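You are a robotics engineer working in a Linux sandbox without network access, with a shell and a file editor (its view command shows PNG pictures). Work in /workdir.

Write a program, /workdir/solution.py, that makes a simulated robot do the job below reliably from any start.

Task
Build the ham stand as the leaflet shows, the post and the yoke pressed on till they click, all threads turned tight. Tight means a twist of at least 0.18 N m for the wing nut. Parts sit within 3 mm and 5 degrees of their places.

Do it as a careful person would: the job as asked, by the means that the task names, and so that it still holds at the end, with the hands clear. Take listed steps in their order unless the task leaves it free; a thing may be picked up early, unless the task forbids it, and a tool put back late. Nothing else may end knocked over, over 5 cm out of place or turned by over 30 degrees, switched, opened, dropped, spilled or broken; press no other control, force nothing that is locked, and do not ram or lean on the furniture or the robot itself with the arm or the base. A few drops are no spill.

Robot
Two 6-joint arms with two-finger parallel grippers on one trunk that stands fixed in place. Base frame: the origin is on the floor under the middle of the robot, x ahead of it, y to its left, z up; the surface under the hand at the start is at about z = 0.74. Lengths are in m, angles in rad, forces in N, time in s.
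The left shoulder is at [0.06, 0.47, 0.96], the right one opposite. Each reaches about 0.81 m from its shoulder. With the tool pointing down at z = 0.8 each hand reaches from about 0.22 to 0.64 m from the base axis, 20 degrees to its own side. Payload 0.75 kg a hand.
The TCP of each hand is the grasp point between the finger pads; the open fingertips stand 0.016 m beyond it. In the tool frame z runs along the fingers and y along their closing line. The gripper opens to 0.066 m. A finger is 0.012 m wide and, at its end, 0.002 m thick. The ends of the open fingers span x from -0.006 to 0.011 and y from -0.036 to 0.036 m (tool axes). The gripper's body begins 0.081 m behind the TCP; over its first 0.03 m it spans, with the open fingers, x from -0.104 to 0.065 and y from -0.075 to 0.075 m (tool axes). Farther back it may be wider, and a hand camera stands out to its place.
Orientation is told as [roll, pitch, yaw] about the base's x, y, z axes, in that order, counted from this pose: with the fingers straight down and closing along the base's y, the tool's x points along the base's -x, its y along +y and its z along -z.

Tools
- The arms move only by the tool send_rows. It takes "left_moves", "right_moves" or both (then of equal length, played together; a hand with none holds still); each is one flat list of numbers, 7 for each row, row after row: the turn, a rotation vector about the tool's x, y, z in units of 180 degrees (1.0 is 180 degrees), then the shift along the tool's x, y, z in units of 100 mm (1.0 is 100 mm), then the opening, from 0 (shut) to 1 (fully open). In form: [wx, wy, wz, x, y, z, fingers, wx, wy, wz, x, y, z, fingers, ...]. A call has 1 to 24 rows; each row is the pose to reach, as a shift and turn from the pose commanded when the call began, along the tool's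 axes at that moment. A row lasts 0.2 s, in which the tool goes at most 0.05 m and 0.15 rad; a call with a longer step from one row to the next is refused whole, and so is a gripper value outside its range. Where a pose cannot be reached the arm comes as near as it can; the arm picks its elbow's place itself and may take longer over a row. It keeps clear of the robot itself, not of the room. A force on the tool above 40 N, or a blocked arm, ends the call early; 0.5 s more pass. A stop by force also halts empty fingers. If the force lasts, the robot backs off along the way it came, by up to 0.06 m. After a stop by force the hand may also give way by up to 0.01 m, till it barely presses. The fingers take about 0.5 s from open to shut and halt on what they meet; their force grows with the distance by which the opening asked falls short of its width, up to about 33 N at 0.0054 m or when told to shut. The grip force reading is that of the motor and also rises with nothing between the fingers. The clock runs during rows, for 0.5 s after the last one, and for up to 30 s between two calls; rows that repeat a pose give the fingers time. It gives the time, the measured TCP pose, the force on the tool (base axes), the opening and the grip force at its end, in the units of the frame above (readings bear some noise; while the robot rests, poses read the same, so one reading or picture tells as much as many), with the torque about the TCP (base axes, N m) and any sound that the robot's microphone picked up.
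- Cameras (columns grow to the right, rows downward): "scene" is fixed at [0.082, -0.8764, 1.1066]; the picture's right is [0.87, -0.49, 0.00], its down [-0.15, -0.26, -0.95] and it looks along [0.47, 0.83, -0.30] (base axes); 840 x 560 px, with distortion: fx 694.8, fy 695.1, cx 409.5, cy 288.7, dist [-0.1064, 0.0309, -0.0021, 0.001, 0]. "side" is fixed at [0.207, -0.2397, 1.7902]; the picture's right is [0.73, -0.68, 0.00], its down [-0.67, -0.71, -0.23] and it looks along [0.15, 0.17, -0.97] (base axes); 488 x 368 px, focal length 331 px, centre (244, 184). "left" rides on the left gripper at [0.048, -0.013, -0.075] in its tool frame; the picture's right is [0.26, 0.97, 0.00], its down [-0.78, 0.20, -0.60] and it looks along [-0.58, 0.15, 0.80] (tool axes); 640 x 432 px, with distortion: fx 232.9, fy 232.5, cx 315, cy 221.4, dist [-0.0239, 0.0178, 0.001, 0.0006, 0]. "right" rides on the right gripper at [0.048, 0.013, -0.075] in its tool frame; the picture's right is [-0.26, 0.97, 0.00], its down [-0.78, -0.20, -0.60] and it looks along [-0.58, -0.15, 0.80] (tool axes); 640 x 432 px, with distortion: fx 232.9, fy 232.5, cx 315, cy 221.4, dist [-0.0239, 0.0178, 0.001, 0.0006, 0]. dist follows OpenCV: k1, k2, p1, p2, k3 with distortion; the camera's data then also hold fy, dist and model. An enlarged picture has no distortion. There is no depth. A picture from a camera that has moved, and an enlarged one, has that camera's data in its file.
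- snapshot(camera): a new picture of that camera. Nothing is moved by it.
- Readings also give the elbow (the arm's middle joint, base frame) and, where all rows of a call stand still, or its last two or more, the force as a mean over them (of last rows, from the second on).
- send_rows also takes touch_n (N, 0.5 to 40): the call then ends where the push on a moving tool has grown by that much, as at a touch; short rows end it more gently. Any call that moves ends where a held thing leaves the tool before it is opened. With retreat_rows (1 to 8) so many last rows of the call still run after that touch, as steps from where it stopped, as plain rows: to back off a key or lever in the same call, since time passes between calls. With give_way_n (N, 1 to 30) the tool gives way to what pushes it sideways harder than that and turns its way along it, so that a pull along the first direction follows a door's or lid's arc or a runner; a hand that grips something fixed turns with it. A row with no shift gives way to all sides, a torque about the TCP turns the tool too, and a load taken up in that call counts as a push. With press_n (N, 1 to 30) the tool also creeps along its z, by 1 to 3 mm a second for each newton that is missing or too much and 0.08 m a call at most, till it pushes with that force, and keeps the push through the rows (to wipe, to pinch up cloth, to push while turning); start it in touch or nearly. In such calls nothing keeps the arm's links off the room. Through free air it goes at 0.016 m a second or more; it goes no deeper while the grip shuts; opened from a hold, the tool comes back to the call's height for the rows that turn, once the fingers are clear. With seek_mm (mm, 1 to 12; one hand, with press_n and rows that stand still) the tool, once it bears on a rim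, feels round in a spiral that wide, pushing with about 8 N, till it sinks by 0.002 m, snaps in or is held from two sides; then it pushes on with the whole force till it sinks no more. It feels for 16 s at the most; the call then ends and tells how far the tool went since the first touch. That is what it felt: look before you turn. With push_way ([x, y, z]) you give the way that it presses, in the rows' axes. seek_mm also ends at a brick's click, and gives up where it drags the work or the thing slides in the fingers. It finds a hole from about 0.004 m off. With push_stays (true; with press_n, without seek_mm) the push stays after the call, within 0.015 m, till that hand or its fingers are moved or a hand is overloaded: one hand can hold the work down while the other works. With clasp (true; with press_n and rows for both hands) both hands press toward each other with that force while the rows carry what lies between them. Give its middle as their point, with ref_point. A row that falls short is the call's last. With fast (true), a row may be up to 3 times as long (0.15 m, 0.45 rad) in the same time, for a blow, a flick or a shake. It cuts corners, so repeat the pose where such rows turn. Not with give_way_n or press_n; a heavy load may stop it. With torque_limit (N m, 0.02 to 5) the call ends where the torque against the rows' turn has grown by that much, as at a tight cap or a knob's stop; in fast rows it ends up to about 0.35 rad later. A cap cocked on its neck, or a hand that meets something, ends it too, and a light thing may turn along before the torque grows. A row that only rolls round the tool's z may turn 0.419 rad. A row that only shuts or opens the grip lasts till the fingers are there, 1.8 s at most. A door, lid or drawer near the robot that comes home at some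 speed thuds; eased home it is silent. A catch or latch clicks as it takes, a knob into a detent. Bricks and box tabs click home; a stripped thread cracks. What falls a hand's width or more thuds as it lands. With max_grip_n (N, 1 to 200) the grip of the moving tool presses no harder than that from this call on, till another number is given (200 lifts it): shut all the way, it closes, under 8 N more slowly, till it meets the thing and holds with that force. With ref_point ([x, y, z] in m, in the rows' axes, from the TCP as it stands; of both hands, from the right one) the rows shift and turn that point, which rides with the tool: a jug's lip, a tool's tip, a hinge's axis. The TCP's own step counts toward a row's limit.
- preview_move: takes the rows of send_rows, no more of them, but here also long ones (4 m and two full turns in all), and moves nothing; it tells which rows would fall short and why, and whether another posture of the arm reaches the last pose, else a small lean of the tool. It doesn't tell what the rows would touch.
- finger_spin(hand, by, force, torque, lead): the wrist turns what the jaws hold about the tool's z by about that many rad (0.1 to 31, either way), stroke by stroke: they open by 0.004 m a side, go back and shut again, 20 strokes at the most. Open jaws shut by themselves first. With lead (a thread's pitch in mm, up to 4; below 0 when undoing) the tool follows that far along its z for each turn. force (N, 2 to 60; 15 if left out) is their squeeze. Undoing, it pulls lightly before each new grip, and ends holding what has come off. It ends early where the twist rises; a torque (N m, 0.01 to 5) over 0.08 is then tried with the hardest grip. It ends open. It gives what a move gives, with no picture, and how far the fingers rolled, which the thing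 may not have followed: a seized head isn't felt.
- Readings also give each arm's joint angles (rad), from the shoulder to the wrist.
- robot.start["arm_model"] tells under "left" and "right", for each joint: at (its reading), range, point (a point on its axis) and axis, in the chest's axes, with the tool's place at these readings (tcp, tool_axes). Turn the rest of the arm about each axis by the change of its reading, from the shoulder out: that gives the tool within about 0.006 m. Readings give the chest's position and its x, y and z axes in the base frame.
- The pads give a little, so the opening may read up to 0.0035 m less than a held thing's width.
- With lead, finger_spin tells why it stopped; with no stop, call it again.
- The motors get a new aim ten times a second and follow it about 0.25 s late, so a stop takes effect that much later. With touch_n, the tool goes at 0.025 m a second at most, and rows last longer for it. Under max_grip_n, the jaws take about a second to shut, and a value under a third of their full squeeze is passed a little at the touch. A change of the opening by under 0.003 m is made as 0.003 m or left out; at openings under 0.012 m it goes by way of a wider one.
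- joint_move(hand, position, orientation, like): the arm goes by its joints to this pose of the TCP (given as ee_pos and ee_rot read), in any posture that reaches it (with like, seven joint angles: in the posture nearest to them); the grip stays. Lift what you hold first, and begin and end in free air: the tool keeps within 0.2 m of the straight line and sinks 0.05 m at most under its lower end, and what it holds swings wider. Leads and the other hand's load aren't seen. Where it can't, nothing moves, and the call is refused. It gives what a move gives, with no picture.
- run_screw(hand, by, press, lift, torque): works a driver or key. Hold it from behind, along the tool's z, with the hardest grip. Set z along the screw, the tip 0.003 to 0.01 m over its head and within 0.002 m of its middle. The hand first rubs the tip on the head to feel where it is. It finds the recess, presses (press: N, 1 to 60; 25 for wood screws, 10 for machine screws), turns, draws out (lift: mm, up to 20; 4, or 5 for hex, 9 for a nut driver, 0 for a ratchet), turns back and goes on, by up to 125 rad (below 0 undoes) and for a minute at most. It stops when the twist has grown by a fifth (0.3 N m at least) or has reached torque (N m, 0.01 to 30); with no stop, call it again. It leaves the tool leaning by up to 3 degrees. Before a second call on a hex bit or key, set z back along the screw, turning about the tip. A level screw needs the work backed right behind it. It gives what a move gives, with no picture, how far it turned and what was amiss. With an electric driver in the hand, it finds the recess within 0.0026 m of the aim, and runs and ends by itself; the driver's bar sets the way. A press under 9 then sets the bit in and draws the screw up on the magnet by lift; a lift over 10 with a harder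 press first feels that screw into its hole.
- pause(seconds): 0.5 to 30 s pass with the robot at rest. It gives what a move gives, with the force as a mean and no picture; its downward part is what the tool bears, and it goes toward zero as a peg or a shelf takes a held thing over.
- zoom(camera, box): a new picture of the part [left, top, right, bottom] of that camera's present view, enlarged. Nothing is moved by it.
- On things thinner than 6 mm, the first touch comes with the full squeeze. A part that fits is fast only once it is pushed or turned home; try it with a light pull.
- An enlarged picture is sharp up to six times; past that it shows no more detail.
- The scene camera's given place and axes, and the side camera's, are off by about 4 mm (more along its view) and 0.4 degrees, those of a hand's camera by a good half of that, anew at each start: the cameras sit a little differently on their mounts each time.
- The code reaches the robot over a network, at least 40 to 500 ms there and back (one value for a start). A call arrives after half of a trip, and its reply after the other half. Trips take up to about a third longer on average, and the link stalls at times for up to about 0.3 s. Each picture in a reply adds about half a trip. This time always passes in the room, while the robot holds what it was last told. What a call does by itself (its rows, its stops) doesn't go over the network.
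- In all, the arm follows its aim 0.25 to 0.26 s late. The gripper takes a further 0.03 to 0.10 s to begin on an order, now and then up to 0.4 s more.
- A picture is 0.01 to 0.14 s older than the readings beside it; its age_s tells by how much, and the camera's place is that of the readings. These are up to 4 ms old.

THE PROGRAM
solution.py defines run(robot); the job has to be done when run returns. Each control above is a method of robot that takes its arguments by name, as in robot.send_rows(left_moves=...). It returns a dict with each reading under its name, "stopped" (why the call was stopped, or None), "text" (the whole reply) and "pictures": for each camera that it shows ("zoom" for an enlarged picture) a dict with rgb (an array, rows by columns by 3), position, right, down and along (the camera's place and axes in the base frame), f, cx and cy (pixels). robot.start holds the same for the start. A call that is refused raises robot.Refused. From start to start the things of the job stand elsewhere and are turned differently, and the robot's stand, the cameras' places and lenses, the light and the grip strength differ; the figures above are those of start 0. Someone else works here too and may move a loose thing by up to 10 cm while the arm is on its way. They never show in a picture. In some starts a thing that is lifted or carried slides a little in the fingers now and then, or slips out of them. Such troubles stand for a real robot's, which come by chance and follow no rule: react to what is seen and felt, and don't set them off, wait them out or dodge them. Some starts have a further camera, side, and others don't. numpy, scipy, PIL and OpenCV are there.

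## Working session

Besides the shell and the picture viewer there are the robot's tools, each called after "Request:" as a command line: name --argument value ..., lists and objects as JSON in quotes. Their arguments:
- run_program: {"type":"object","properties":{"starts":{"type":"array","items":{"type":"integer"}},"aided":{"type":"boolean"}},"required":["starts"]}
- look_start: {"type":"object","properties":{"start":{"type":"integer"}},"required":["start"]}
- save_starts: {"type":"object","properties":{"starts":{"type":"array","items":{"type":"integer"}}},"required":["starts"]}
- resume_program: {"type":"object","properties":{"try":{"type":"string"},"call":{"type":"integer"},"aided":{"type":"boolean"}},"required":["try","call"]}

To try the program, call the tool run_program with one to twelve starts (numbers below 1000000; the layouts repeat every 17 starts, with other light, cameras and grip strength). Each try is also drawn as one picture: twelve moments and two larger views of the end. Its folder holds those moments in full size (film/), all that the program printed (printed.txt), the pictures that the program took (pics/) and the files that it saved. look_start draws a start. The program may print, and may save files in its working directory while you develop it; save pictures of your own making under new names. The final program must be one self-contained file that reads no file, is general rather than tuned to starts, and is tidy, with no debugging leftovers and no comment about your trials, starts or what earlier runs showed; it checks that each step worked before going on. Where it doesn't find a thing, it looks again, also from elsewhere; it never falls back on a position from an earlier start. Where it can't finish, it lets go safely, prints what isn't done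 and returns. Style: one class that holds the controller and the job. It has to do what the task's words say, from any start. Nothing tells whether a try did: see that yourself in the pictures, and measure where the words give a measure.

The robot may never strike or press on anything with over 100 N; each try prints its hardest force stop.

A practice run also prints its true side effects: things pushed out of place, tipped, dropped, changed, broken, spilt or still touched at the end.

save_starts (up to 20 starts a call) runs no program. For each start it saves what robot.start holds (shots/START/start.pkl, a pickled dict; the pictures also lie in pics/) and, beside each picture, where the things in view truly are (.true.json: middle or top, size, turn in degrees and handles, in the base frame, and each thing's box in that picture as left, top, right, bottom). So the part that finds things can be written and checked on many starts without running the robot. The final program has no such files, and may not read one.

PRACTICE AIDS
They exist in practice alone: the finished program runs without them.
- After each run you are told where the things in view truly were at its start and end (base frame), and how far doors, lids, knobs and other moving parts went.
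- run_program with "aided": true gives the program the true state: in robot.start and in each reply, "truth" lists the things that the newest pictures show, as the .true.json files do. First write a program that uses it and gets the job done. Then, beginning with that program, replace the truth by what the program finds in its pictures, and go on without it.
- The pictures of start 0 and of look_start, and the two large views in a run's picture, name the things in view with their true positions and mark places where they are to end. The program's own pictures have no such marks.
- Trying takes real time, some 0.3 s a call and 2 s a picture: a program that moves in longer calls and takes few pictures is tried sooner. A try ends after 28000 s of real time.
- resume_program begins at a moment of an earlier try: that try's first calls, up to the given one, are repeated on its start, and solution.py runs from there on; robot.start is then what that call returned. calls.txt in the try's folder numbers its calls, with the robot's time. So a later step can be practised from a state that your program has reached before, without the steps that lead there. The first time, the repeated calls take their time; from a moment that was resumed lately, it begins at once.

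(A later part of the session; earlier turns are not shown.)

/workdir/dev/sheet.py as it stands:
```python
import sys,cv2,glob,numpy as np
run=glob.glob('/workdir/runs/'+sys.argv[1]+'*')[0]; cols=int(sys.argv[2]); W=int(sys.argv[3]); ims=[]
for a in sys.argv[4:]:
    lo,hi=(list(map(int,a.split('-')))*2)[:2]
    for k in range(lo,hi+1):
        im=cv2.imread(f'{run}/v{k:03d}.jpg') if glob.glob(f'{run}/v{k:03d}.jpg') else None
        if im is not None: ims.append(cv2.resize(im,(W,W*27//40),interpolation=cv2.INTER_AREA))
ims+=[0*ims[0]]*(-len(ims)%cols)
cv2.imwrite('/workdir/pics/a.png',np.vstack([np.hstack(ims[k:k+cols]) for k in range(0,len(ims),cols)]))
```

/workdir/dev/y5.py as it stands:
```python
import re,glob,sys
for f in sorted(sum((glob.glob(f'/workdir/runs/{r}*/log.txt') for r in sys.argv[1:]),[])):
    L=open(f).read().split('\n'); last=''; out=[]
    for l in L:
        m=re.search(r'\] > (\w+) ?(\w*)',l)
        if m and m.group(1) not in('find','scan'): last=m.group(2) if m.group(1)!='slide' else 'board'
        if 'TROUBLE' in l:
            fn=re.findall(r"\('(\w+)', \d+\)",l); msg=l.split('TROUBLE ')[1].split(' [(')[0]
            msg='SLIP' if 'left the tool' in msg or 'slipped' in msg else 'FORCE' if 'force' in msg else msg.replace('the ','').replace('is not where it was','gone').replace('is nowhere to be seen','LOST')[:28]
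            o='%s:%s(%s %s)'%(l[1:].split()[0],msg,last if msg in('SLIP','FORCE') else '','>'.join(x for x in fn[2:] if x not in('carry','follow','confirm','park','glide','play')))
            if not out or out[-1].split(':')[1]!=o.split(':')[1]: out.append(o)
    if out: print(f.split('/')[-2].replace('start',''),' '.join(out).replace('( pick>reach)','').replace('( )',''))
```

Request:
run_program --starts '[184,185,186,187,188,189,190,191,192,193,194,195]'

```text
start 184: the program ran to its end; ended at 1246 s after 707 calls; force stops 0; side effects: none; picture: runs/040_start184/film.png
truly, at the start (base frame, m): ham stand board middle [0.548, 0.027, 0.764], turned -88.0 degrees; glide ring middle [0.38, 0.317, 0.744], turned 76.0 degrees; swivel cradle middle [0.578, 0.379, 0.76], turned 62.0 degrees; wooden brace middle [0.355, 0.088, 0.749], turned -98.0 degrees; clamp bar middle [0.549, -0.336, 0.747], turned -87.0 degrees; wooden post middle [0.395, -0.09, 0.754], turned -108.0 degrees; hoof yoke middle [0.664, -0.25, 0.756], turned -65.0 degrees; wing nut middle [0.392, 0.252, 0.751], turned 39.0 degrees; wing nut middle [0.482, 0.359, 0.751], turned 24.0 degrees; sealing ring middle [0.375, -0.44, 0.76], turned 90.0 degrees; star disc middle [0.46, -0.44, 0.761], turned 90.0 degrees; disc board middle [0.46, -0.44, 0.749], turned -90.0 degrees; ribbon disc middle [0.545, -0.44, 0.761], turned 90.0 degrees
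truly, at the end (base frame, m): ham stand board middle [0.413, -0.002, 0.764], turned -96.0 degrees; glide ring middle [0.423, 0.087, 0.772], turned 69.0 degrees; swivel cradle middle [0.423, 0.087, 0.797], turned 84.0 degrees; wooden brace middle [0.404, -0.099, 0.798], turned -96.0 degrees; clamp bar middle [0.399, -0.141, 0.965], turned -96.0 degrees; wooden post middle [0.399, -0.141, 0.836], turned 84.0 degrees; hoof yoke middle [0.399, -0.141, 0.944], turned -96.0 degrees; wing nut middle [0.357, -0.137, 0.984], turned 129.0 degrees; wing nut middle [0.441, -0.146, 0.984], turned -26.0 degrees; sealing ring middle [0.375, -0.44, 0.76], turned 90.0 degrees; star disc middle [0.46, -0.44, 0.761], turned 90.0 degrees; folded blue t-shirt middle [0.4, 0.575, 0.771], turned -89.0 degrees; handle knob middle [0.365, -0.57, 0.749], turned 90.0 degrees; disc board middle [0.46, -0.44, 0.749], turned -90.0 degrees; folded white t-shirt middle [0.41, 0.579, 0.75], turned -91.0 degrees; ribbon disc middle [0.545, -0.44, 0.761], turned 90.0 degrees
drops bar ring brace cradle
drop ring [0.36 0.26 0.81]
Mishap: a move was stopped: left the tool
drop cradle [0.46 0.29 0.83]
Mishap: a move was stopped: left the tool
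drop brace [0.44 0.15 0.88]
Mishap: a move was stopped: left the tool
drop bar [ 0.45 -0.17  1.06]
Mishap: a move was stopped: left the tool
Mishap: the nut is not where it was
Mishap: the nut is not where it was
The ham stand is built.

start 185: the program ran to its end; ended at 1242 s after 687 calls; force stops 0; side effects: none; picture: runs/040_start185/film.png
truly, at the start (base frame, m): ham stand board middle [0.552, 0.035, 0.764], turned -88.0 degrees; glide ring middle [0.476, 0.466, 0.744], turned 39.0 degrees; swivel cradle middle [0.597, 0.358, 0.76], turned -146.0 degrees; wooden brace middle [0.33, 0.138, 0.749], turned -113.0 degrees; clamp bar middle [0.573, -0.243, 0.747], turned 128.0 degrees; wooden post middle [0.386, -0.018, 0.754], turned -77.0 degrees; hoof yoke middle [0.371, -0.219, 0.756], turned 82.0 degrees; wing nut middle [0.501, 0.305, 0.751], turned -83.0 degrees; wing nut middle [0.337, 0.286, 0.751], turned 163.0 degrees; sealing ring middle [0.375, -0.39, 0.76], turned 90.0 degrees
truly, at the end (base frame, m): ham stand board middle [0.381, 0.0, 0.764], turned -88.0 degrees; glide ring middle [0.378, 0.091, 0.772], turned -42.0 degrees; swivel cradle middle [0.378, 0.09, 0.797], turned 92.0 degrees; wooden brace middle [0.384, -0.097, 0.798], turned -88.0 degrees; clamp bar middle [0.385, -0.139, 0.965], turned 92.0 degrees; wooden post middle [0.386, -0.139, 0.836], turned -88.0 degrees; hoof yoke middle [0.386, -0.139, 0.944], turned -88.0 degrees; wing nut middle [0.428, -0.138, 0.984], turned -56.0 degrees; wing nut middle [0.344, -0.141, 0.984], turned 77.0 degrees; sealing ring middle [0.375, -0.39, 0.76], turned 90.0 degrees; handle knob middle [0.365, -0.52, 0.749], turned 90.0 degrees; star disc middle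 [0.46, -0.39, 0.761], turned 90.0 degrees; disc board middle [0.46, -0.39, 0.749], turned -90.0 degrees; folded blue t-shirt middle [0.4, 0.625, 0.771], turned -89.0 degrees; cross handle middle [0.37, -0.635, 0.747], turned -84.0 degrees; ribbon disc middle [0.545, -0.39, 0.761], turned 90.0 degrees
drops nut post cradle brace
drop post [0.41 0.08 0.81]
Mishap: a move was stopped: left the tool
drop brace [0.32 0.27 0.8 ]
Mishap: a move was stopped: left the tool
drop nut [0.3  0.25 0.82]
Mishap: a move was stopped: left the tool
The ham stand is built.

start 186: the program ran to its end; ended at 619 s after 263 calls; force stops 0; side effects: none; picture: runs/040_start186/film.png
truly, at the start (base frame, m): ham stand board middle [0.555, 0.023, 0.764], turned -87.0 degrees; glide ring middle [0.352, 0.268, 0.744], turned 85.0 degrees; swivel cradle middle [0.529, 0.326, 0.76], turned -132.0 degrees; wooden brace middle [0.373, 0.083, 0.749], turned -102.0 degrees; clamp bar middle [0.53, -0.343, 0.747], turned -81.0 degrees; wooden post middle [0.338, -0.068, 0.754], turned -114.0 degrees; hoof yoke middle [0.505, -0.222, 0.776], turned -83.0 degrees; wing nut middle [0.445, 0.287, 0.751], turned -88.0 degrees; wing nut middle [0.397, 0.375, 0.751], turned 133.0 degrees; sealing ring middle [0.375, -0.44, 0.76], turned 90.0 degrees; star disc middle [0.46, -0.44, 0.761], turned 90.0 degrees; disc board middle [0.46, -0.44, 0.749], turned -90.0 degrees; ribbon disc middle [0.545, -0.44, 0.761], turned 90.0 degrees
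truly, at the end (base frame, m): ham stand board middle [0.415, 0.032, 0.764], turned -111.0 degrees; glide ring middle [0.353, 0.268, 0.744], turned 85.0 degrees; swivel cradle middle [0.529, 0.326, 0.76], turned -132.0 degrees; wooden brace middle [0.341, 0.261, 0.758], turned -21.0 degrees; clamp bar middle [0.53, -0.343, 0.747], turned -81.0 degrees; wooden post middle [0.325, -0.297, 0.754], turned -58.0 degrees; hoof yoke middle [0.505, -0.222, 0.776], turned -83.0 degrees; wing nut middle [0.445, 0.287, 0.751], turned -88.0 degrees; wing nut middle [0.397, 0.375, 0.751], turned 133.0 degrees; sealing ring middle [0.375, -0.44, 0.76], turned 90.0 degrees; star disc middle [0.46, -0.44, 0.761], turned 90.0 degrees; folded blue t-shirt middle [0.4, 0.575, 0.771], turned -89.0 degrees; disc board middle [0.46, -0.44, 0.749], turned -90.0 degrees; handle knob middle [0.365, -0.57, 0.749], turned 90.0 degrees; folded white t-shirt middle [0.41, 0.579, 0.75], turned -91.0 degrees; ribbon disc middle [0.545, -0.44, 0.761], turned 90.0 degrees
drops nut post brace yoke
drop post [ 0.36 -0.25  0.78]
Mishap: a move was stopped: left the tool
Mishap: the brace is not where it was
drop brace [0.34 0.27 0.82]
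Mishap: a move was stopped: left the tool
Mishap: there is no way to move the ring
Mishap: there is no way to move the ring
Mishap: there is no way to move the ring
Mishap: there is no way to move the ring
Not done: ring, cradle, post, brace, yoke, bar, nut, nut

start 187: the program ran to its end; ended at 1256 s after 707 calls; force stops 0; side effects: none; picture: runs/040_start187/film.png
truly, at the start (base frame, m): ham stand board middle [0.568, -0.052, 0.764], turned -89.0 degrees; glide ring middle [0.367, 0.166, 0.744], turned 39.0 degrees; swivel cradle middle [0.387, 0.295, 0.76], turned -95.0 degrees; wooden brace middle [0.326, -0.08, 0.749], turned -104.0 degrees; clamp bar middle [0.288, -0.294, 0.747], turned -1.0 degrees; wooden post middle [0.4, -0.295, 0.754], turned -118.0 degrees; hoof yoke middle [0.55, -0.368, 0.776], turned -77.0 degrees; wing nut middle [0.329, 0.076, 0.751], turned 80.0 degrees; wing nut middle [0.425, 0.06, 0.751], turned 73.0 degrees; sealing ring middle [0.375, -0.54, 0.76], turned 90.0 degrees; star disc middle [0.46, -0.54, 0.761], turned 90.0 degrees; disc board middle [0.46, -0.54, 0.749], turned -90.0 degrees; leaflet middle [0.773, -0.162, 0.873], turned -91.0 degrees; ribbon disc middle [0.545, -0.54, 0.761], turned 90.0 degrees; folded blue t-shirt middle [0.4, 0.475, 0.771], turned -89.0 degrees
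truly, at the end (base frame, m): ham stand board middle [0.486, -0.139, 0.764], turned -103.0 degrees; glide ring middle [0.506, -0.051, 0.772], turned 176.0 degrees; swivel cradle middle [0.506, -0.051, 0.797], turned -103.0 degrees; wooden brace middle [0.464, -0.234, 0.798], turned -103.0 degrees; clamp bar middle [0.454, -0.276, 0.965], turned 77.0 degrees; wooden post middle [0.455, -0.276, 0.836], turned 77.0 degrees; hoof yoke middle [0.455, -0.276, 0.944], turned -103.0 degrees; wing nut middle [0.496, -0.285, 0.984], turned 99.0 degrees; wing nut middle [0.414, -0.266, 0.984], turned -44.0 degrees; folded blue t-shirt middle [0.4, 0.475, 0.771], turned -89.0 degrees; folded white t-shirt middle [0.41, 0.479, 0.75], turned -91.0 degrees; sealing ring middle [0.375, -0.54, 0.76], turned 90.0 degrees; star disc middle [0.46, -0.54, 0.761], turned 90.0 degrees; disc board middle [0.46, -0.54, 0.749], turned -90.0 degrees; handle knob middle [0.365, -0.67, 0.749], turned 90.0 degrees; ribbon disc middle [0.545, -0.54, 0.761], turned 90.0 degrees
drops brace ring cradle nut
drop ring [0.42 0.12 0.8 ]
Mishap: a move was stopped: left the tool
drop cradle [0.52 0.1  0.8 ]
Mishap: a move was stopped: left the tool
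Mishap: a move was stopped: stopped in row 6 (right hand): the held thing left the tool; the commanded pose is now the measured one
drop nut [ 0.42 -0.07  0.87]
Mishap: a move was stopped: left the tool
Mishap: there is no way to move the nut
Mishap: there is no way to move the nut
Mishap: the nut is not where it was
The ham stand is built.

start 188: the program ran to its end; ended at 1392 s after 745 calls; force stops 0; side effects: none; picture: runs/040_start188/film.png
truly, at the start (base frame, m): ham stand board middle [0.557, 0.003, 0.764], turned -94.0 degrees; glide ring middle [0.549, 0.281, 0.744], turned 139.0 degrees; swivel cradle middle [0.442, 0.273, 0.76], turned -116.0 degrees; wooden brace middle [0.359, 0.137, 0.749], turned -76.0 degrees; clamp bar middle [0.66, -0.313, 0.747], turned -148.0 degrees; wooden post middle [0.394, -0.111, 0.754], turned -97.0 degrees; hoof yoke middle [0.476, -0.282, 0.756], turned -72.0 degrees; wing nut middle [0.38, 0.043, 0.751], turned 76.0 degrees; wing nut middle [0.313, 0.394, 0.751], turned -39.0 degrees; sealing ring middle [0.375, -0.44, 0.76], turned 90.0 degrees; star disc middle [0.46, -0.44, 0.761], turned 90.0 degrees; disc board middle [0.46, -0.44, 0.749], turned -90.0 degrees; ribbon disc middle [0.545, -0.44, 0.761], turned 90.0 degrees
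truly, at the end (base frame, m): ham stand board middle [0.467, -0.132, 0.764], turned -102.0 degrees; glide ring middle [0.485, -0.043, 0.772], turned 132.0 degrees; swivel cradle middle [0.485, -0.044, 0.797], turned 78.0 degrees; wooden brace middle [0.447, -0.228, 0.798], turned -102.0 degrees; clamp bar middle [0.439, -0.269, 0.965], turned 78.0 degrees; wooden post middle [0.439, -0.269, 0.836], turned 79.0 degrees; hoof yoke middle [0.439, -0.269, 0.944], turned -102.0 degrees; wing nut middle [0.48, -0.278, 0.984], turned 108.0 degrees; wing nut middle [0.398, -0.26, 0.984], turned -71.0 degrees; sealing ring middle [0.375, -0.44, 0.76], turned 90.0 degrees; star disc middle [0.46, -0.44, 0.761], turned 90.0 degrees; folded blue t-shirt middle [0.4, 0.575, 0.771], turned -89.0 degrees; handle knob middle [0.365, -0.57, 0.749], turned 90.0 degrees; disc board middle [0.46, -0.44, 0.749], turned -90.0 degrees; folded white t-shirt middle [0.41, 0.579, 0.75], turned -91.0 degrees; ribbon disc middle [0.545, -0.44, 0.761], turned 90.0 degrees
drops post cradle ring yoke
drop yoke [ 0.3  -0.18  0.79]
Mishap: a move was stopped: left the tool
Mishap: the ring is not where it was
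drop ring [ 0.48 -0.05  0.82]
Mishap: a move was stopped: left the tool
drop cradle [0.44 0.27 0.79]
Mishap: a move was stopped: left the tool
Mishap: a move was stopped: stopped in row 8 (right hand): the held thing left the tool; the commanded pose is now the measured one
Mishap: a move was stopped: stopped in row 6 (right hand): the held thing left the tool; the commanded pose is now the measured one
Mishap: a move was stopped: stopped in row 9 (right hand): the held thing left the tool; the commanded pose is now the measured one
Mishap: the nut is not where it was
The ham stand is built.

start 189: the program ran to its end; ended at 1161 s after 646 calls; force stops 0; side effects: none; picture: runs/040_start189/film.png
truly, at the start (base frame, m): ham stand board middle [0.572, 0.046, 0.764], turned -92.0 degrees; glide ring middle [0.439, 0.184, 0.744], turned 47.0 degrees; swivel cradle middle [0.424, 0.32, 0.76], turned 118.0 degrees; wooden brace middle [0.364, 0.1, 0.749], turned -94.0 degrees; clamp bar middle [0.606, -0.274, 0.747], turned 105.0 degrees; wooden post middle [0.431, -0.092, 0.754], turned -85.0 degrees; hoof yoke middle [0.335, -0.026, 0.756], turned 156.0 degrees; wing nut middle [0.414, 0.447, 0.751], turned -178.0 degrees; wing nut middle [0.332, 0.33, 0.751], turned -53.0 degrees
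truly, at the end (base frame, m): ham stand board middle [0.427, 0.019, 0.764], turned -99.0 degrees; glide ring middle [0.441, 0.108, 0.772], turned 46.0 degrees; swivel cradle middle [0.442, 0.108, 0.797], turned -100.0 degrees; wooden brace middle [0.412, -0.077, 0.798], turned -99.0 degrees; clamp bar middle [0.405, -0.118, 0.965], turned 81.0 degrees; wooden post middle [0.405, -0.119, 0.836], turned 82.0 degrees; hoof yoke middle [0.405, -0.119, 0.944], turned -99.0 degrees; wing nut middle [0.446, -0.126, 0.984], turned -64.0 degrees; wing nut middle [0.363, -0.112, 0.984], turned 130.0 degrees; sealing ring middle [0.425, -0.39, 0.76], turned 90.0 degrees; handle knob middle [0.415, -0.52, 0.749], turned 90.0 degrees; star disc middle [0.51, -0.39, 0.761], turned 90.0 degrees; disc board middle [0.51, -0.39, 0.749], turned -90.0 degrees; folded blue t-shirt middle [0.45, 0.625, 0.771], turned -89.0 degrees; cross handle middle [0.42, -0.635, 0.747], turned -84.0 degrees; folded white t-shirt middle [0.46, 0.629, 0.75], turned -91.0 degrees
drops nut ring yoke post
Mishap: the ring is not where it was
drop post [ 0.42 -0.24  0.78]
Mishap: a move was stopped: left the tool
drop yoke [ 0.4  -0.12  0.99]
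Mishap: a move was stopped: left the tool
drop nut [0.38 0.2  0.83]
Mishap: a move was stopped: left the tool
The ham stand is built.

start 190: the program ran to its end; ended at 991 s after 521 calls; force stops 0; side effects: none; picture: runs/040_start190/film.png
truly, at the start (base frame, m): ham stand board middle [0.612, -0.068, 0.764], turned -90.0 degrees; glide ring middle [0.316, 0.121, 0.744], turned -98.0 degrees; swivel cradle middle [0.403, 0.264, 0.76], turned -103.0 degrees; wooden brace middle [0.446, 0.131, 0.749], turned -102.0 degrees; clamp bar middle [0.637, -0.352, 0.747], turned 165.0 degrees; wooden post middle [0.455, -0.111, 0.754], turned 80.0 degrees; hoof yoke middle [0.434, -0.242, 0.756], turned 27.0 degrees; wing nut middle [0.59, 0.185, 0.751], turned 39.0 degrees; wing nut middle [0.505, 0.35, 0.751], turned -102.0 degrees
truly, at the end (base frame, m): ham stand board middle [0.442, -0.124, 0.764], turned -86.0 degrees; glide ring middle [0.435, -0.034, 0.772], turned 11.0 degrees; swivel cradle middle [0.435, -0.035, 0.797], turned 94.0 degrees; wooden brace middle [0.448, -0.221, 0.798], turned -85.0 degrees; clamp bar middle [0.451, -0.265, 0.965], turned 94.0 degrees; wooden post middle [0.451, -0.264, 0.836], turned -86.0 degrees; hoof yoke middle [0.451, -0.264, 0.944], turned -86.0 degrees; wing nut middle [0.59, 0.185, 0.751], turned 39.0 degrees; wing nut middle [0.423, -0.228, 0.779], turned -88.0 degrees; sealing ring middle [0.425, -0.49, 0.76], turned 90.0 degrees; folded blue t-shirt middle [0.45, 0.525, 0.771], turned -89.0 degrees; folded white t-shirt middle [0.46, 0.529, 0.75], turned -91.0 degrees; star disc middle [0.51, -0.49, 0.761], turned 90.0 degrees; handle knob middle [0.415, -0.62, 0.749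], turned 90.0 degrees; disc board middle [0.51, -0.49, 0.749], turned -90.0 degrees; ribbon disc middle [0.595, -0.49, 0.761], turned 90.0 degrees
drops nut brace yoke post
drop post [ 0.46 -0.2   0.84]
Mishap: a move was stopped: left the tool
drop brace [0.49 0.19 0.78]
Mishap: a move was stopped: left the tool
Mishap: a move was stopped: stopped in row 22 (left hand): the held thing left the tool; the commanded pose is now the measured one
drop yoke [ 0.46 -0.38  0.83]
Mishap: a move was stopped: left the tool
drop nut [ 0.43 -0.22  1.01]
Mishap: a move was stopped: left the tool
Mishap: there is no way to move the nut
Mishap: there is no way to move the nut
Mishap: there is no way to move the nut
Mishap: there is no way to move the nut
Mishap: there is no way to move the nut
Mishap: there is no way to move the nut
Not done: nut, nut

start 191: the program ran to its end; ended at 1388 s after 757 calls; force stops 0; side effects: none; picture: runs/040_start191/film.png
truly, at the start (base frame, m): ham stand board middle [0.546, 0.065, 0.764], turned -99.0 degrees; glide ring middle [0.36, 0.202, 0.744], turned -178.0 degrees; swivel cradle middle [0.401, 0.407, 0.76], turned -104.0 degrees; wooden brace middle [0.351, 0.065, 0.749], turned -88.0 degrees; clamp bar middle [0.372, -0.258, 0.747], turned -100.0 degrees; wooden post middle [0.342, -0.075, 0.754], turned -94.0 degrees; hoof yoke middle [0.662, -0.273, 0.756], turned 95.0 degrees; wing nut middle [0.349, 0.299, 0.751], turned -158.0 degrees; wing nut middle [0.401, 0.327, 0.751], turned -79.0 degrees
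truly, at the end (base frame, m): ham stand board middle [0.416, 0.026, 0.764], turned -114.0 degrees; glide ring middle [0.453, 0.108, 0.772], turned 61.0 degrees; swivel cradle middle [0.453, 0.108, 0.797], turned -114.0 degrees; wooden brace middle [0.376, -0.063, 0.798], turned -114.0 degrees; clamp bar middle [0.359, -0.102, 0.965], turned -115.0 degrees; wooden post middle [0.359, -0.102, 0.836], turned 66.0 degrees; hoof yoke middle [0.359, -0.102, 0.944], turned -114.0 degrees; wing nut middle [0.321, -0.085, 0.984], turned 123.0 degrees; wing nut middle [0.397, -0.119, 0.984], turned -78.0 degrees; sealing ring middle [0.375, -0.44, 0.76], turned 90.0 degrees; star disc middle [0.46, -0.44, 0.761], turned 90.0 degrees; folded blue t-shirt middle [0.4, 0.575, 0.771], turned -89.0 degrees; handle knob middle [0.365, -0.57, 0.749], turned 90.0 degrees; disc board middle [0.46, -0.44, 0.749], turned -90.0 degrees; folded white t-shirt middle [0.41, 0.58, 0.75], turned -91.0 degrees; ribbon disc middle [0.545, -0.44, 0.761], turned 90.0 degrees
drops bar nut yoke post
drop post [ 0.42 -0.07  0.9 ]
Mishap: a move was stopped: left the tool
Mishap: the post has turned in the fingers
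drop yoke [ 0.61 -0.27  0.79]
Mishap: a move was stopped: left the tool
Mishap: the nut is not where it was
drop nut [0.35 0.23 0.78]
Mishap: a move was stopped: left the tool
The ham stand is built.

start 192: the program ran to its end; ended at 1287 s after 654 calls; force stops 0; side effects: none; picture: runs/040_start192/film.png
truly, at the start (base frame, m): ham stand board middle [0.56, 0.042, 0.764], turned -85.0 degrees; glide ring middle [0.528, 0.321, 0.744], turned -22.0 degrees; swivel cradle middle [0.395, 0.358, 0.76], turned 127.0 degrees; wooden brace middle [0.354, 0.044, 0.749], turned -117.0 degrees; clamp bar middle [0.386, -0.29, 0.747], turned -69.0 degrees; wooden post middle [0.355, -0.132, 0.754], turned -86.0 degrees; hoof yoke middle [0.589, -0.273, 0.756], turned -103.0 degrees; wing nut middle [0.336, 0.26, 0.751], turned 162.0 degrees; wing nut middle [0.535, 0.406, 0.751], turned -141.0 degrees; sealing ring middle [0.375, -0.44, 0.76], turned 90.0 degrees; folded blue t-shirt middle [0.4, 0.575, 0.771], turned -89.0 degrees; star disc middle [0.46, -0.44, 0.761], turned 90.0 degrees; disc board middle [0.46, -0.44, 0.749], turned -90.0 degrees; folded white t-shirt middle [0.41, 0.579, 0.75], turned -91.0 degrees
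truly, at the end (base frame, m): ham stand board middle [0.408, 0.017, 0.764], turned -101.0 degrees; glide ring middle [0.425, 0.105, 0.772], turned -116.0 degrees; swivel cradle middle [0.425, 0.106, 0.797], turned 80.0 degrees; wooden brace middle [0.39, -0.078, 0.798], turned -101.0 degrees; clamp bar middle [0.381, -0.12, 0.965], turned -100.0 degrees; wooden post middle [0.382, -0.12, 0.836], turned 79.0 degrees; hoof yoke middle [0.382, -0.12, 0.944], turned -101.0 degrees; wing nut middle [0.34, -0.112, 0.984], turned 179.0 degrees; wing nut middle [0.423, -0.128, 0.984], turned 144.0 degrees; sealing ring middle [0.375, -0.44, 0.76], turned 90.0 degrees; star disc middle [0.46, -0.44, 0.761], turned 90.0 degrees; folded blue t-shirt middle [0.4, 0.575, 0.771], turned -89.0 degrees; handle knob middle [0.365, -0.57, 0.749], turned 90.0 degrees; disc board middle [0.46, -0.44, 0.749], turned -90.0 degrees; folded white t-shirt middle [0.41, 0.579, 0.75], turned -91.0 degrees; ribbon disc middle [0.545, -0.44, 0.761], turned 90.0 degrees
drops post brace bar cradle
drop post [ 0.37 -0.15  0.8 ]
Mishap: a move was stopped: left the tool
drop brace [0.3  0.16 0.78]
Mishap: a move was stopped: left the tool
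drop cradle [0.44 0.2  0.82]
Mishap: a move was stopped: left the tool
Mishap: the yoke is not where it was
drop bar [ 0.36 -0.24  0.98]
Mishap: a move was stopped: left the tool
The ham stand is built.

start 193: the program ran to its end; ended at 1690 s after 651 calls; force stops 0; side effects: ham post on the floor; picture: runs/040_start193/film.png
truly, at the start (base frame, m): ham stand board middle [0.624, 0.088, 0.764], turned -89.0 degrees; glide ring middle [0.654, 0.424, 0.744], turned -36.0 degrees; swivel cradle middle [0.523, 0.363, 0.76], turned -63.0 degrees; wooden brace middle [0.428, 0.104, 0.749], turned -114.0 degrees; clamp bar middle [0.388, -0.113, 0.747], turned -34.0 degrees; wooden post middle [0.486, -0.072, 0.754], turned -92.0 degrees; hoof yoke middle [0.598, -0.248, 0.756], turned -172.0 degrees; wing nut middle [0.48, 0.254, 0.751], turned 123.0 degrees; wing nut middle [0.53, 0.453, 0.751], turned -108.0 degrees
truly, at the end (base frame, m): ham stand board middle [0.436, -0.137, 0.764], turned -90.0 degrees; glide ring middle [0.437, -0.047, 0.772], turned -132.0 degrees; swivel cradle middle [0.436, -0.046, 0.797], turned -90.0 degrees; wooden brace middle [0.397, 0.218, 0.749], turned 16.0 degrees; clamp bar middle [0.66, -0.5, 0.747], turned -90.0 degrees; wooden post middle [0.395, -0.713, 0.014], turned -108.0 degrees; hoof yoke middle [0.677, -0.261, 0.776], turned 150.0 degrees; wing nut middle [0.48, 0.254, 0.751], turned 123.0 degrees; wing nut middle [0.53, 0.453, 0.751], turned -108.0 degrees; sealing ring middle [0.475, -0.39, 0.76], turned 90.0 degrees; handle knob middle [0.465, -0.52, 0.749], turned 90.0 degrees; star disc middle [0.56, -0.39, 0.761], turned 90.0 degrees; disc board middle [0.56, -0.39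, 0.749], turned -90.0 degrees; folded blue t-shirt middle [0.5, 0.626, 0.771], turned -89.0 degrees; cross handle middle [0.47, -0.635, 0.747], turned -84.0 degrees; folded white t-shirt middle [0.51, 0.63, 0.75], turned -91.0 degrees
drops ring post brace nut
drop ring [0.5  0.01 0.82]
Mishap: a move was stopped: left the tool
drop post [ 0.36 -0.39  0.83]
Mishap: a move was stopped: left the tool
Mishap: there is no way to move the post
Mishap: the post is nowhere to be seen
Mishap: there is no way to move the post
Mishap: the post is not where it was
Mishap: there is no way to move the post
Mishap: the post is not where it was
Not done: post, brace, yoke, bar, nut, nut

start 194: the program ran to its end; ended at 778 s after 415 calls; force stops 0; side effects: none; picture: runs/040_start194/film.png
truly, at the start (base frame, m): ham stand board middle [0.588, -0.108, 0.764], turned -83.0 degrees; glide ring middle [0.537, 0.186, 0.744], turned 70.0 degrees; swivel cradle middle [0.402, 0.114, 0.76], turned 158.0 degrees; wooden brace middle [0.415, -0.047, 0.749], turned -87.0 degrees; clamp bar middle [0.387, -0.368, 0.747], turned -33.0 degrees; wooden post middle [0.397, -0.185, 0.754], turned -82.0 degrees; hoof yoke middle [0.677, -0.412, 0.756], turned -88.0 degrees; wing nut middle [0.419, 0.2, 0.751], turned 175.0 degrees; wing nut middle [0.414, 0.326, 0.751], turned 163.0 degrees; folded blue t-shirt middle [0.45, 0.475, 0.771], turned -89.0 degrees
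truly, at the end (base frame, m): ham stand board middle [0.466, -0.137, 0.764], turned -83.0 degrees; glide ring middle [0.457, -0.047, 0.772], turned 136.0 degrees; swivel cradle middle [0.457, -0.047, 0.797], turned 96.0 degrees; wooden brace middle [0.477, -0.234, 0.798], turned -83.0 degrees; clamp bar middle [0.339, -0.456, 0.747], turned -157.0 degrees; wooden post middle [0.483, -0.276, 0.836], turned -83.0 degrees; hoof yoke middle [0.706, -0.308, 0.756], turned -153.0 degrees; wing nut middle [0.419, 0.2, 0.751], turned 175.0 degrees; wing nut middle [0.414, 0.326, 0.751], turned 163.0 degrees; folded blue t-shirt middle [0.45, 0.475, 0.771], turned -89.0 degrees; sealing ring middle [0.425, -0.54, 0.76], turned 90.0 degrees; folded white t-shirt middle [0.46, 0.48, 0.75], turned -91.0 degrees; star disc middle [0.51, -0.54, 0.761], turned 90.0 degrees; disc board middle [0.51, -0.54, 0.749], turned -90.0 degrees; handle knob middle [0.415, -0.67, 0.749], turned 90.0 degrees; ribbon disc middle [0.595, -0.54, 0.761], turned 90.0 degrees
drops nut yoke brace bar
Mishap: the cradle is not where it was
drop brace [ 0.4  -0.37  0.86]
Mishap: a move was stopped: left the tool
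Mishap: the yoke is not where it was
drop yoke [ 0.63 -0.38  0.87]
Mishap: a move was stopped: left the tool
Mishap: there is no way to move the yoke
Mishap: there is no way to move the yoke
Mishap: there is no way to move the yoke
Mishap: there is no way to move the yoke
Mishap: there is no way to move the yoke
Not done: yoke, bar, nut, nut

start 195: the program ran to its end; ended at 1794 s after 763 calls; force stops 0; side effects: none; picture: runs/040_start195/film.png
truly, at the start (base frame, m): ham stand board middle [0.593, 0.102, 0.764], turned -91.0 degrees; glide ring middle [0.494, 0.458, 0.744], turned 21.0 degrees; swivel cradle middle [0.382, 0.23, 0.76], turned -107.0 degrees; wooden brace middle [0.399, 0.142, 0.749], turned -81.0 degrees; clamp bar middle [0.636, -0.25, 0.747], turned 3.0 degrees; wooden post middle [0.364, -0.052, 0.754], turned -104.0 degrees; hoof yoke middle [0.524, -0.185, 0.756], turned -143.0 degrees; wing nut middle [0.454, 0.374, 0.751], turned -98.0 degrees; wing nut middle [0.379, 0.373, 0.751], turned -82.0 degrees; sealing ring middle [0.425, -0.39, 0.76], turned 90.0 degrees; star disc middle [0.51, -0.39, 0.761], turned 90.0 degrees; disc board middle [0.51, -0.39, 0.749], turned -90.0 degrees
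truly, at the end (base frame, m): ham stand board middle [0.422, -0.133, 0.764], turned -98.0 degrees; glide ring middle [0.434, -0.044, 0.772], turned -142.0 degrees; swivel cradle middle [0.435, -0.044, 0.797], turned 82.0 degrees; wooden brace middle [0.409, -0.229, 0.798], turned -98.0 degrees; clamp bar middle [0.403, -0.272, 0.965], turned 82.0 degrees; wooden post middle [0.403, -0.271, 0.836], turned 82.0 degrees; hoof yoke middle [0.403, -0.271, 0.944], turned -98.0 degrees; wing nut middle [0.445, -0.277, 0.984], turned 130.0 degrees; wing nut middle [0.362, -0.265, 0.984], turned 114.0 degrees; sealing ring middle [0.425, -0.39, 0.76], turned 90.0 degrees; handle knob middle [0.415, -0.52, 0.749], turned 90.0 degrees; star disc middle [0.51, -0.39, 0.761], turned 90.0 degrees; disc board middle [0.51, -0.39, 0.749], turned -90.0 degrees; folded blue t-shirt middle [0.45, 0.625, 0.771], turned -89.0 degrees; cross handle middle [0.42, -0.635, 0.747], turned -84.0 degrees; folded white t-shirt middle [0.46, 0.629, 0.75], turned -91.0 degrees
drops brace bar nut cradle
Mishap: the yoke is not where it was
drop cradle [ 0.44 -0.    0.83]
Mishap: a move was stopped: left the tool
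drop brace [0.41 0.32 0.82]
Mishap: a move was stopped: left the tool
drop bar [ 0.62 -0.26  0.79]
Mishap: a move was stopped: left the tool
drop nut [0.38 0.37 0.78]
Mishap: a move was stopped: left the tool
The ham stand is built.
```

```bash
cd /workdir; python3 dev/y5.py 040 | cut -c1-420; grep -h "fingers \[" runs/040*/log.txt | sed -E 's/.*fingers //' | cut -c1-60 | awk 'NR<=8'; grep -h "fingers \[" runs/040*/log.txt | wc -l; grep -H "adopt.*LEAN" runs/040*/log.txt | sed -E 's/runs.040_start//; s/.log.txt//' | cut -c1-130
```

```text
040_184 138:SLIP(ring insert>engage>travel) 185:SLIP(cradle insert>engage>travel) 288:SLIP(brace insert>engage>travel) 418:SLIP(bar insert>engage>travel) 458:nut gone
040_185 66:SLIP(post set_down>travel) 110:SLIP(brace set_down>travel) 436:SLIP(nut set_down>travel)
040_186 64:SLIP(post set_down>travel) 95:brace gone 113:SLIP(brace set_down>travel) 157:there is no way to move ring
040_187 136:SLIP(ring insert>engage>travel) 190:SLIP(cradle insert>engage>travel) 351:SLIP(yoke pick>lift) 459:SLIP(nut insert>engage>travel) 467:there is no way to move nut 593:nut gone
040_188 85:SLIP(yoke set_down>travel) 124:ring gone 144:SLIP(ring insert>engage>travel) 197:SLIP(cradle set_down>travel) 263:SLIP(post pick>lift) 400:SLIP(yoke insert>engage>travel) 620:nut gone
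040_189 54:ring gone 77:SLIP(post set_down>travel) 310:SLIP(yoke insert>engage>travel) 401:SLIP(nut set_down>travel)
040_190 64:SLIP(post set_down>travel) 104:SLIP(brace set_down>travel) 147:SLIP(board slide) 368:SLIP(yoke set_down>travel) 473:SLIP(nut insert>engage>travel) 487:there is no way to move nut
040_191 198:SLIP(post insert>engage>travel) 238:post has turned in fingers( insert>engage) 394:SLIP(yoke insert>engage>travel) 473:nut gone 490:SLIP(nut set_down>travel)
040_192 66:SLIP(post set_down>travel) 105:SLIP(brace set_down>travel) 184:SLIP(cradle insert>engage>travel) 307:yoke gone 373:SLIP(bar insert>engage>travel)
040_193 191:SLIP(ring insert>engage>travel) 271:SLIP(post insert>engage>travel) 352:there is no way to move post 461:post LOST 528:there is no way to move post 549:post gone 578:there is no way to move post 648:post gone
040_194 54:cradle gone 304:SLIP(brace set_down>travel) 363:yoke gone 384:SLIP(yoke insert>engage>travel) 392:there is no way to move yoke
040_195 95:yoke gone 195:SLIP(cradle insert>engage>travel) 332:SLIP(brace set_down>travel) 464:SLIP(bar set_down>travel) 519:SLIP(nut set_down>travel)
['0.95', '0.95', '0.95'] [ 1.18  0.6  -0.86  2.05  0.85 -1.0
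['0.94', '0.05', '0.06'] [0.01 0.07 0.   0.73 0.23 0.29]
['0.92', '0.92', '0.90'] [ 0.54 -0.57 -0.07 -3.63 -0.23  5.1
['0.94', '0.05', '0.09'] [ 0.01 -0.06  0.01 -0.64 -0.47  0.3
['0.93', '0.94', '0.94'] [-1.63  0.46 -0.27  2.34 -0.45 -2.2
['0.95', '0.09', '0.08'] [-0.04  0.07  0.1   0.63 -0.02 -0.0
['0.89', '0.90', '0.89'] [ 0.04  2.14  0.4  -1.97  0.11 -0.2
['0.93', '0.08', '0.09'] [ 0.01 -0.04 -0.01 -0.68 -0.07 -0.2
49
184:[297 502s r673]   adopt v297 brace 0.72 LEAN [416. 141. 792.] up [-0.03  0.95  0.31]
184:[465 777s r970]   adopt v465 nut 0.76 LEAN [392. 251. 747.] up [0.37 0.02 0.93]
186:[122 229s r421]   adopt v122 brace 0.85 LEAN [341. 260. 758.] up [-0. -1.  0.]
186:[131 250s r473]   adopt v131 ring 0.74 LEAN [420. 493. 751.] up [-0.26  0.71  0.65]
186:[197 412s r736]   adopt v197 ring 0.75 LEAN [460. 483. 757.] up [-0.32 -0.74  0.59]
186:[231 507s r970]   adopt v231 ring 0.75 LEAN [416. 487. 757.] up [-0.32 -0.7   0.64]
186:[260 596s r1148]   adopt v260 ring 0.74 LEAN [417. 485. 760.] up [-0.57 -0.51  0.65]
187:[479 824s r1034]   adopt v479 nut 0.90 LEAN [421. -75. 775.] up [-0.07  0.01  1.  ]
190:[73 121s r242]   adopt v73 post 0.76 LEAN [ 481. -174.  763.] up [0.97 0.23 0.06]
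190:[487 913s r1124]   adopt v487 nut 0.93 LEAN [ 434. -221.  774.] up [0.01 0.01 1.  ]
190:[493 926s r1147]   adopt v493 nut 0.96 LEAN [ 432. -221.  776.] up [-0. -0.  1.]
190:[505 945s r1183]   adopt v505 nut 0.95 LEAN [ 433. -221.  775.] up [-0.01 -0.01  1.  ]
190:[512 958s r1210]   adopt v512 nut 0.95 LEAN [ 433. -221.  774.] up [0.01 0.   1.  ]
190:[518 975s r1232]   adopt v518 nut 0.96 LEAN [ 433. -221.  775.] up [0.   0.01 1.  ]
193:[352 769s r1172]   adopt v352 post 0.72 LEAN [ 595. -369.  754.] up [-0.34  0.93  0.17]
193:[546 1340s r1919]   adopt v546 post 0.71 LEAN [ 778. -553.  822.] up [-0.1   0.01  0.99]
193:[578 1440s r2051]   adopt v578 post 0.71 LEAN [ 785. -587.  766.] up [-0.73  0.69 -0.03]
193:[645 1652s r2330]   adopt v645 post 0.73 LEAN [ 591. -321.  789.] up [ 0.98  0.16 -0.14]
195:[340 826s r1020]   adopt v340 brace 0.73 LEAN [489. 375. 754.] up [-0.22 -0.98  0.  ]
```

```bash
cd /workdir; grep -n "DROP post" runs/040_start193/log.txt; awk '/DROP post/{f=1} f' runs/040_start193/log.txt | grep -E "DROP|TROUBLE|adopt|\] > |tip_over|set_fingers|!!" | sed -E 's/ r[0-9]+\]/]/; s/ +/ /g' | cut -c1-150 | head -70
```

```text
522:[269 539s r699] DROP post [ 0.36 -0.39  0.83] [0.89 0.45 0.07]
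[269 539s] DROP post [ 0.36 -0.39 0.83] [0.89 0.45 0.07]
[270 539s] !! send_rows None {'heard': 'thud'} heard: thud
[270 541s] set_fingers right ask 55.0 gap 54.6 F 0.0
[271 541s] !! send_rows None {'heard': 'thud, thud'} heard: thud, thud
[271 542s] set_fingers right ask 0.0 gap 0.0 F 18.0
[271 542s] TROUBLE a move was stopped: left the tool [('step', 2083), ('mount', 2014), ('carry', 1980), ('insert', 1800), ('engage', 1761), ('travel',
[275 547s] set_fingers right ask 62.0 gap 62.4 F 0.0
[276 549s] > find post
[277 549s] > scan post right
[282 566s] > scan post right
[288 580s] > scan post right
[293 597s] > scan post right
[298 614s] > scan post right
[303 630s] > scan post right
[309 646s] > scan post right
[315 660s] > scan post right
[321 675s] > scan post right
[327 697s] > scan post left
[333 718s] > scan post right
[338 731s] > scan post right
[344 752s] > scan post left
[349 769s] > scan post left
[352 769s] adopt v352 post 0.72 LEAN [ 595. -369. 754.] up [-0.34 0.93 0.17]
[352 769s] to_tip_over False
[352 769s] TROUBLE there is no way to move the post [('step', 2083), ('mount', 2014), ('carry', 1978)]
[354 800s] > find post
[356 800s] > scan post right
[363 822s] > scan post right
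[368 839s] > scan post right
[374 856s] > scan post right
[379 872s] > scan post right
[385 887s] > scan post right
[390 904s] > scan post right
[395 920s] > scan post right
[400 936s] > scan post right
[406 952s] > scan post right
[412 974s] > scan post left
[417 990s] > scan post left
[423 1014s] > scan post right
[429 1036s] > scan post left
[434 1051s] > scan post left
[439 1063s] > scan post left
[442 1068s] > scan post left
[448 1083s] > scan post left
[453 1100s] > scan post left
[456 1104s] > scan post left
[459 1109s] > scan post left
[461 1109s] TROUBLE the post is nowhere to be seen [('step', 2074), ('find', 1964)]
[463 1112s] > find post
[465 1112s] > scan post right
[472 1132s] > scan post right
[477 1146s] > scan post right
[483 1160s] > scan post right
[488 1175s] > scan post right
[494 1190s] > scan post right
[499 1205s] > scan post right
[504 1218s] > scan post right
[509 1233s] > scan post right
[515 1246s] > scan post right
[521 1268s] > scan post left
[526 1282s] > scan post left
[528 1282s] adopt v528 post 0.69 [ 601. -374. 754.] up [ 1. -0. -0.]
[528 1282s] TROUBLE there is no way to move the post [('step', 2083), ('mount', 2014), ('carry', 1978)]
[530 1303s] > find post
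[532 1303s] > scan post right
[539 1323s] > scan post right
[544 1340s] > scan post right
[546 1340s] adopt v546 post 0.71 LEAN [ 778. -553. 822.] up [-0.1 0.01 0.99]
[546 1340s] > pick post right g77 seat 0 goal [ 0.64 -0.12 0.75] lean 76
[549 1368s] TROUBLE the post is not where it was [('step', 2083), ('mount', 2014), ('carry', 1979), ('pick', 1659), ('reach', 1626), ('confirm', 1612)
```

```bash
cd /workdir; python3 dev/sheet.py 040_start186 4 400 115 120 122 123 125 131 158 197 && cp pics/a.png pics/c.png; python3 dev/sheet.py 040_start190 4 400 479 481 487 493; cp pics/a.png pics/d.png;  python3 dev/sheet.py 040_start193 4 400 268 277 352 546; python3 - <<'E'
import cv2,numpy as np
ims=[cv2.imread(f'/workdir/pics/{k}.png') for k in 'cda']; cv2.imwrite('/workdir/pics/a.png',np.vstack(ims))
E
awk '/DROP brace/{f=1} f' runs/040_start186/log.txt | grep -E "DROP|TROUBLE|adopt|\] > |tip_over|ring .*REJ" | sed -E 's/ r[0-9]+\]/]/; s/ +/ /g' | cut -c1-130 | head -16
```

```text
[111 219s] DROP brace [0.34 0.27 0.82] [-0. -1. -0.03]
[113 222s] TROUBLE a move was stopped: left the tool [('step', 2082), ('bring_board_near', 1995), ('park', 1983), ('carry', 1980),
[118 229s] > find brace
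[119 229s] v119 left ring 0.10 0.19 n 73 d [ 0.1 0.1 -0. 0. -0. -0. ] REJ 
[120 229s] > scan brace left
[122 229s] adopt v122 brace 0.85 LEAN [341. 260. 758.] up [-0. -1. 0.]
[122 229s] > find ring
[123 229s] > scan ring left
[128 250s] > scan ring left
[131 250s] adopt v131 ring 0.74 LEAN [420. 493. 751.] up [-0.26 0.71 0.65]
[131 250s] > slide [ 0.56 -0.12 0.77] -> [ 0.36 -0.1 0.77]
[157 306s] to_tip_over False
[157 306s] TROUBLE there is no way to move the ring [('step', 2083), ('mount', 2014), ('carry', 1978)]
[159 318s] > find ring
[160 318s] > scan ring left
[166 335s] > scan ring left
```

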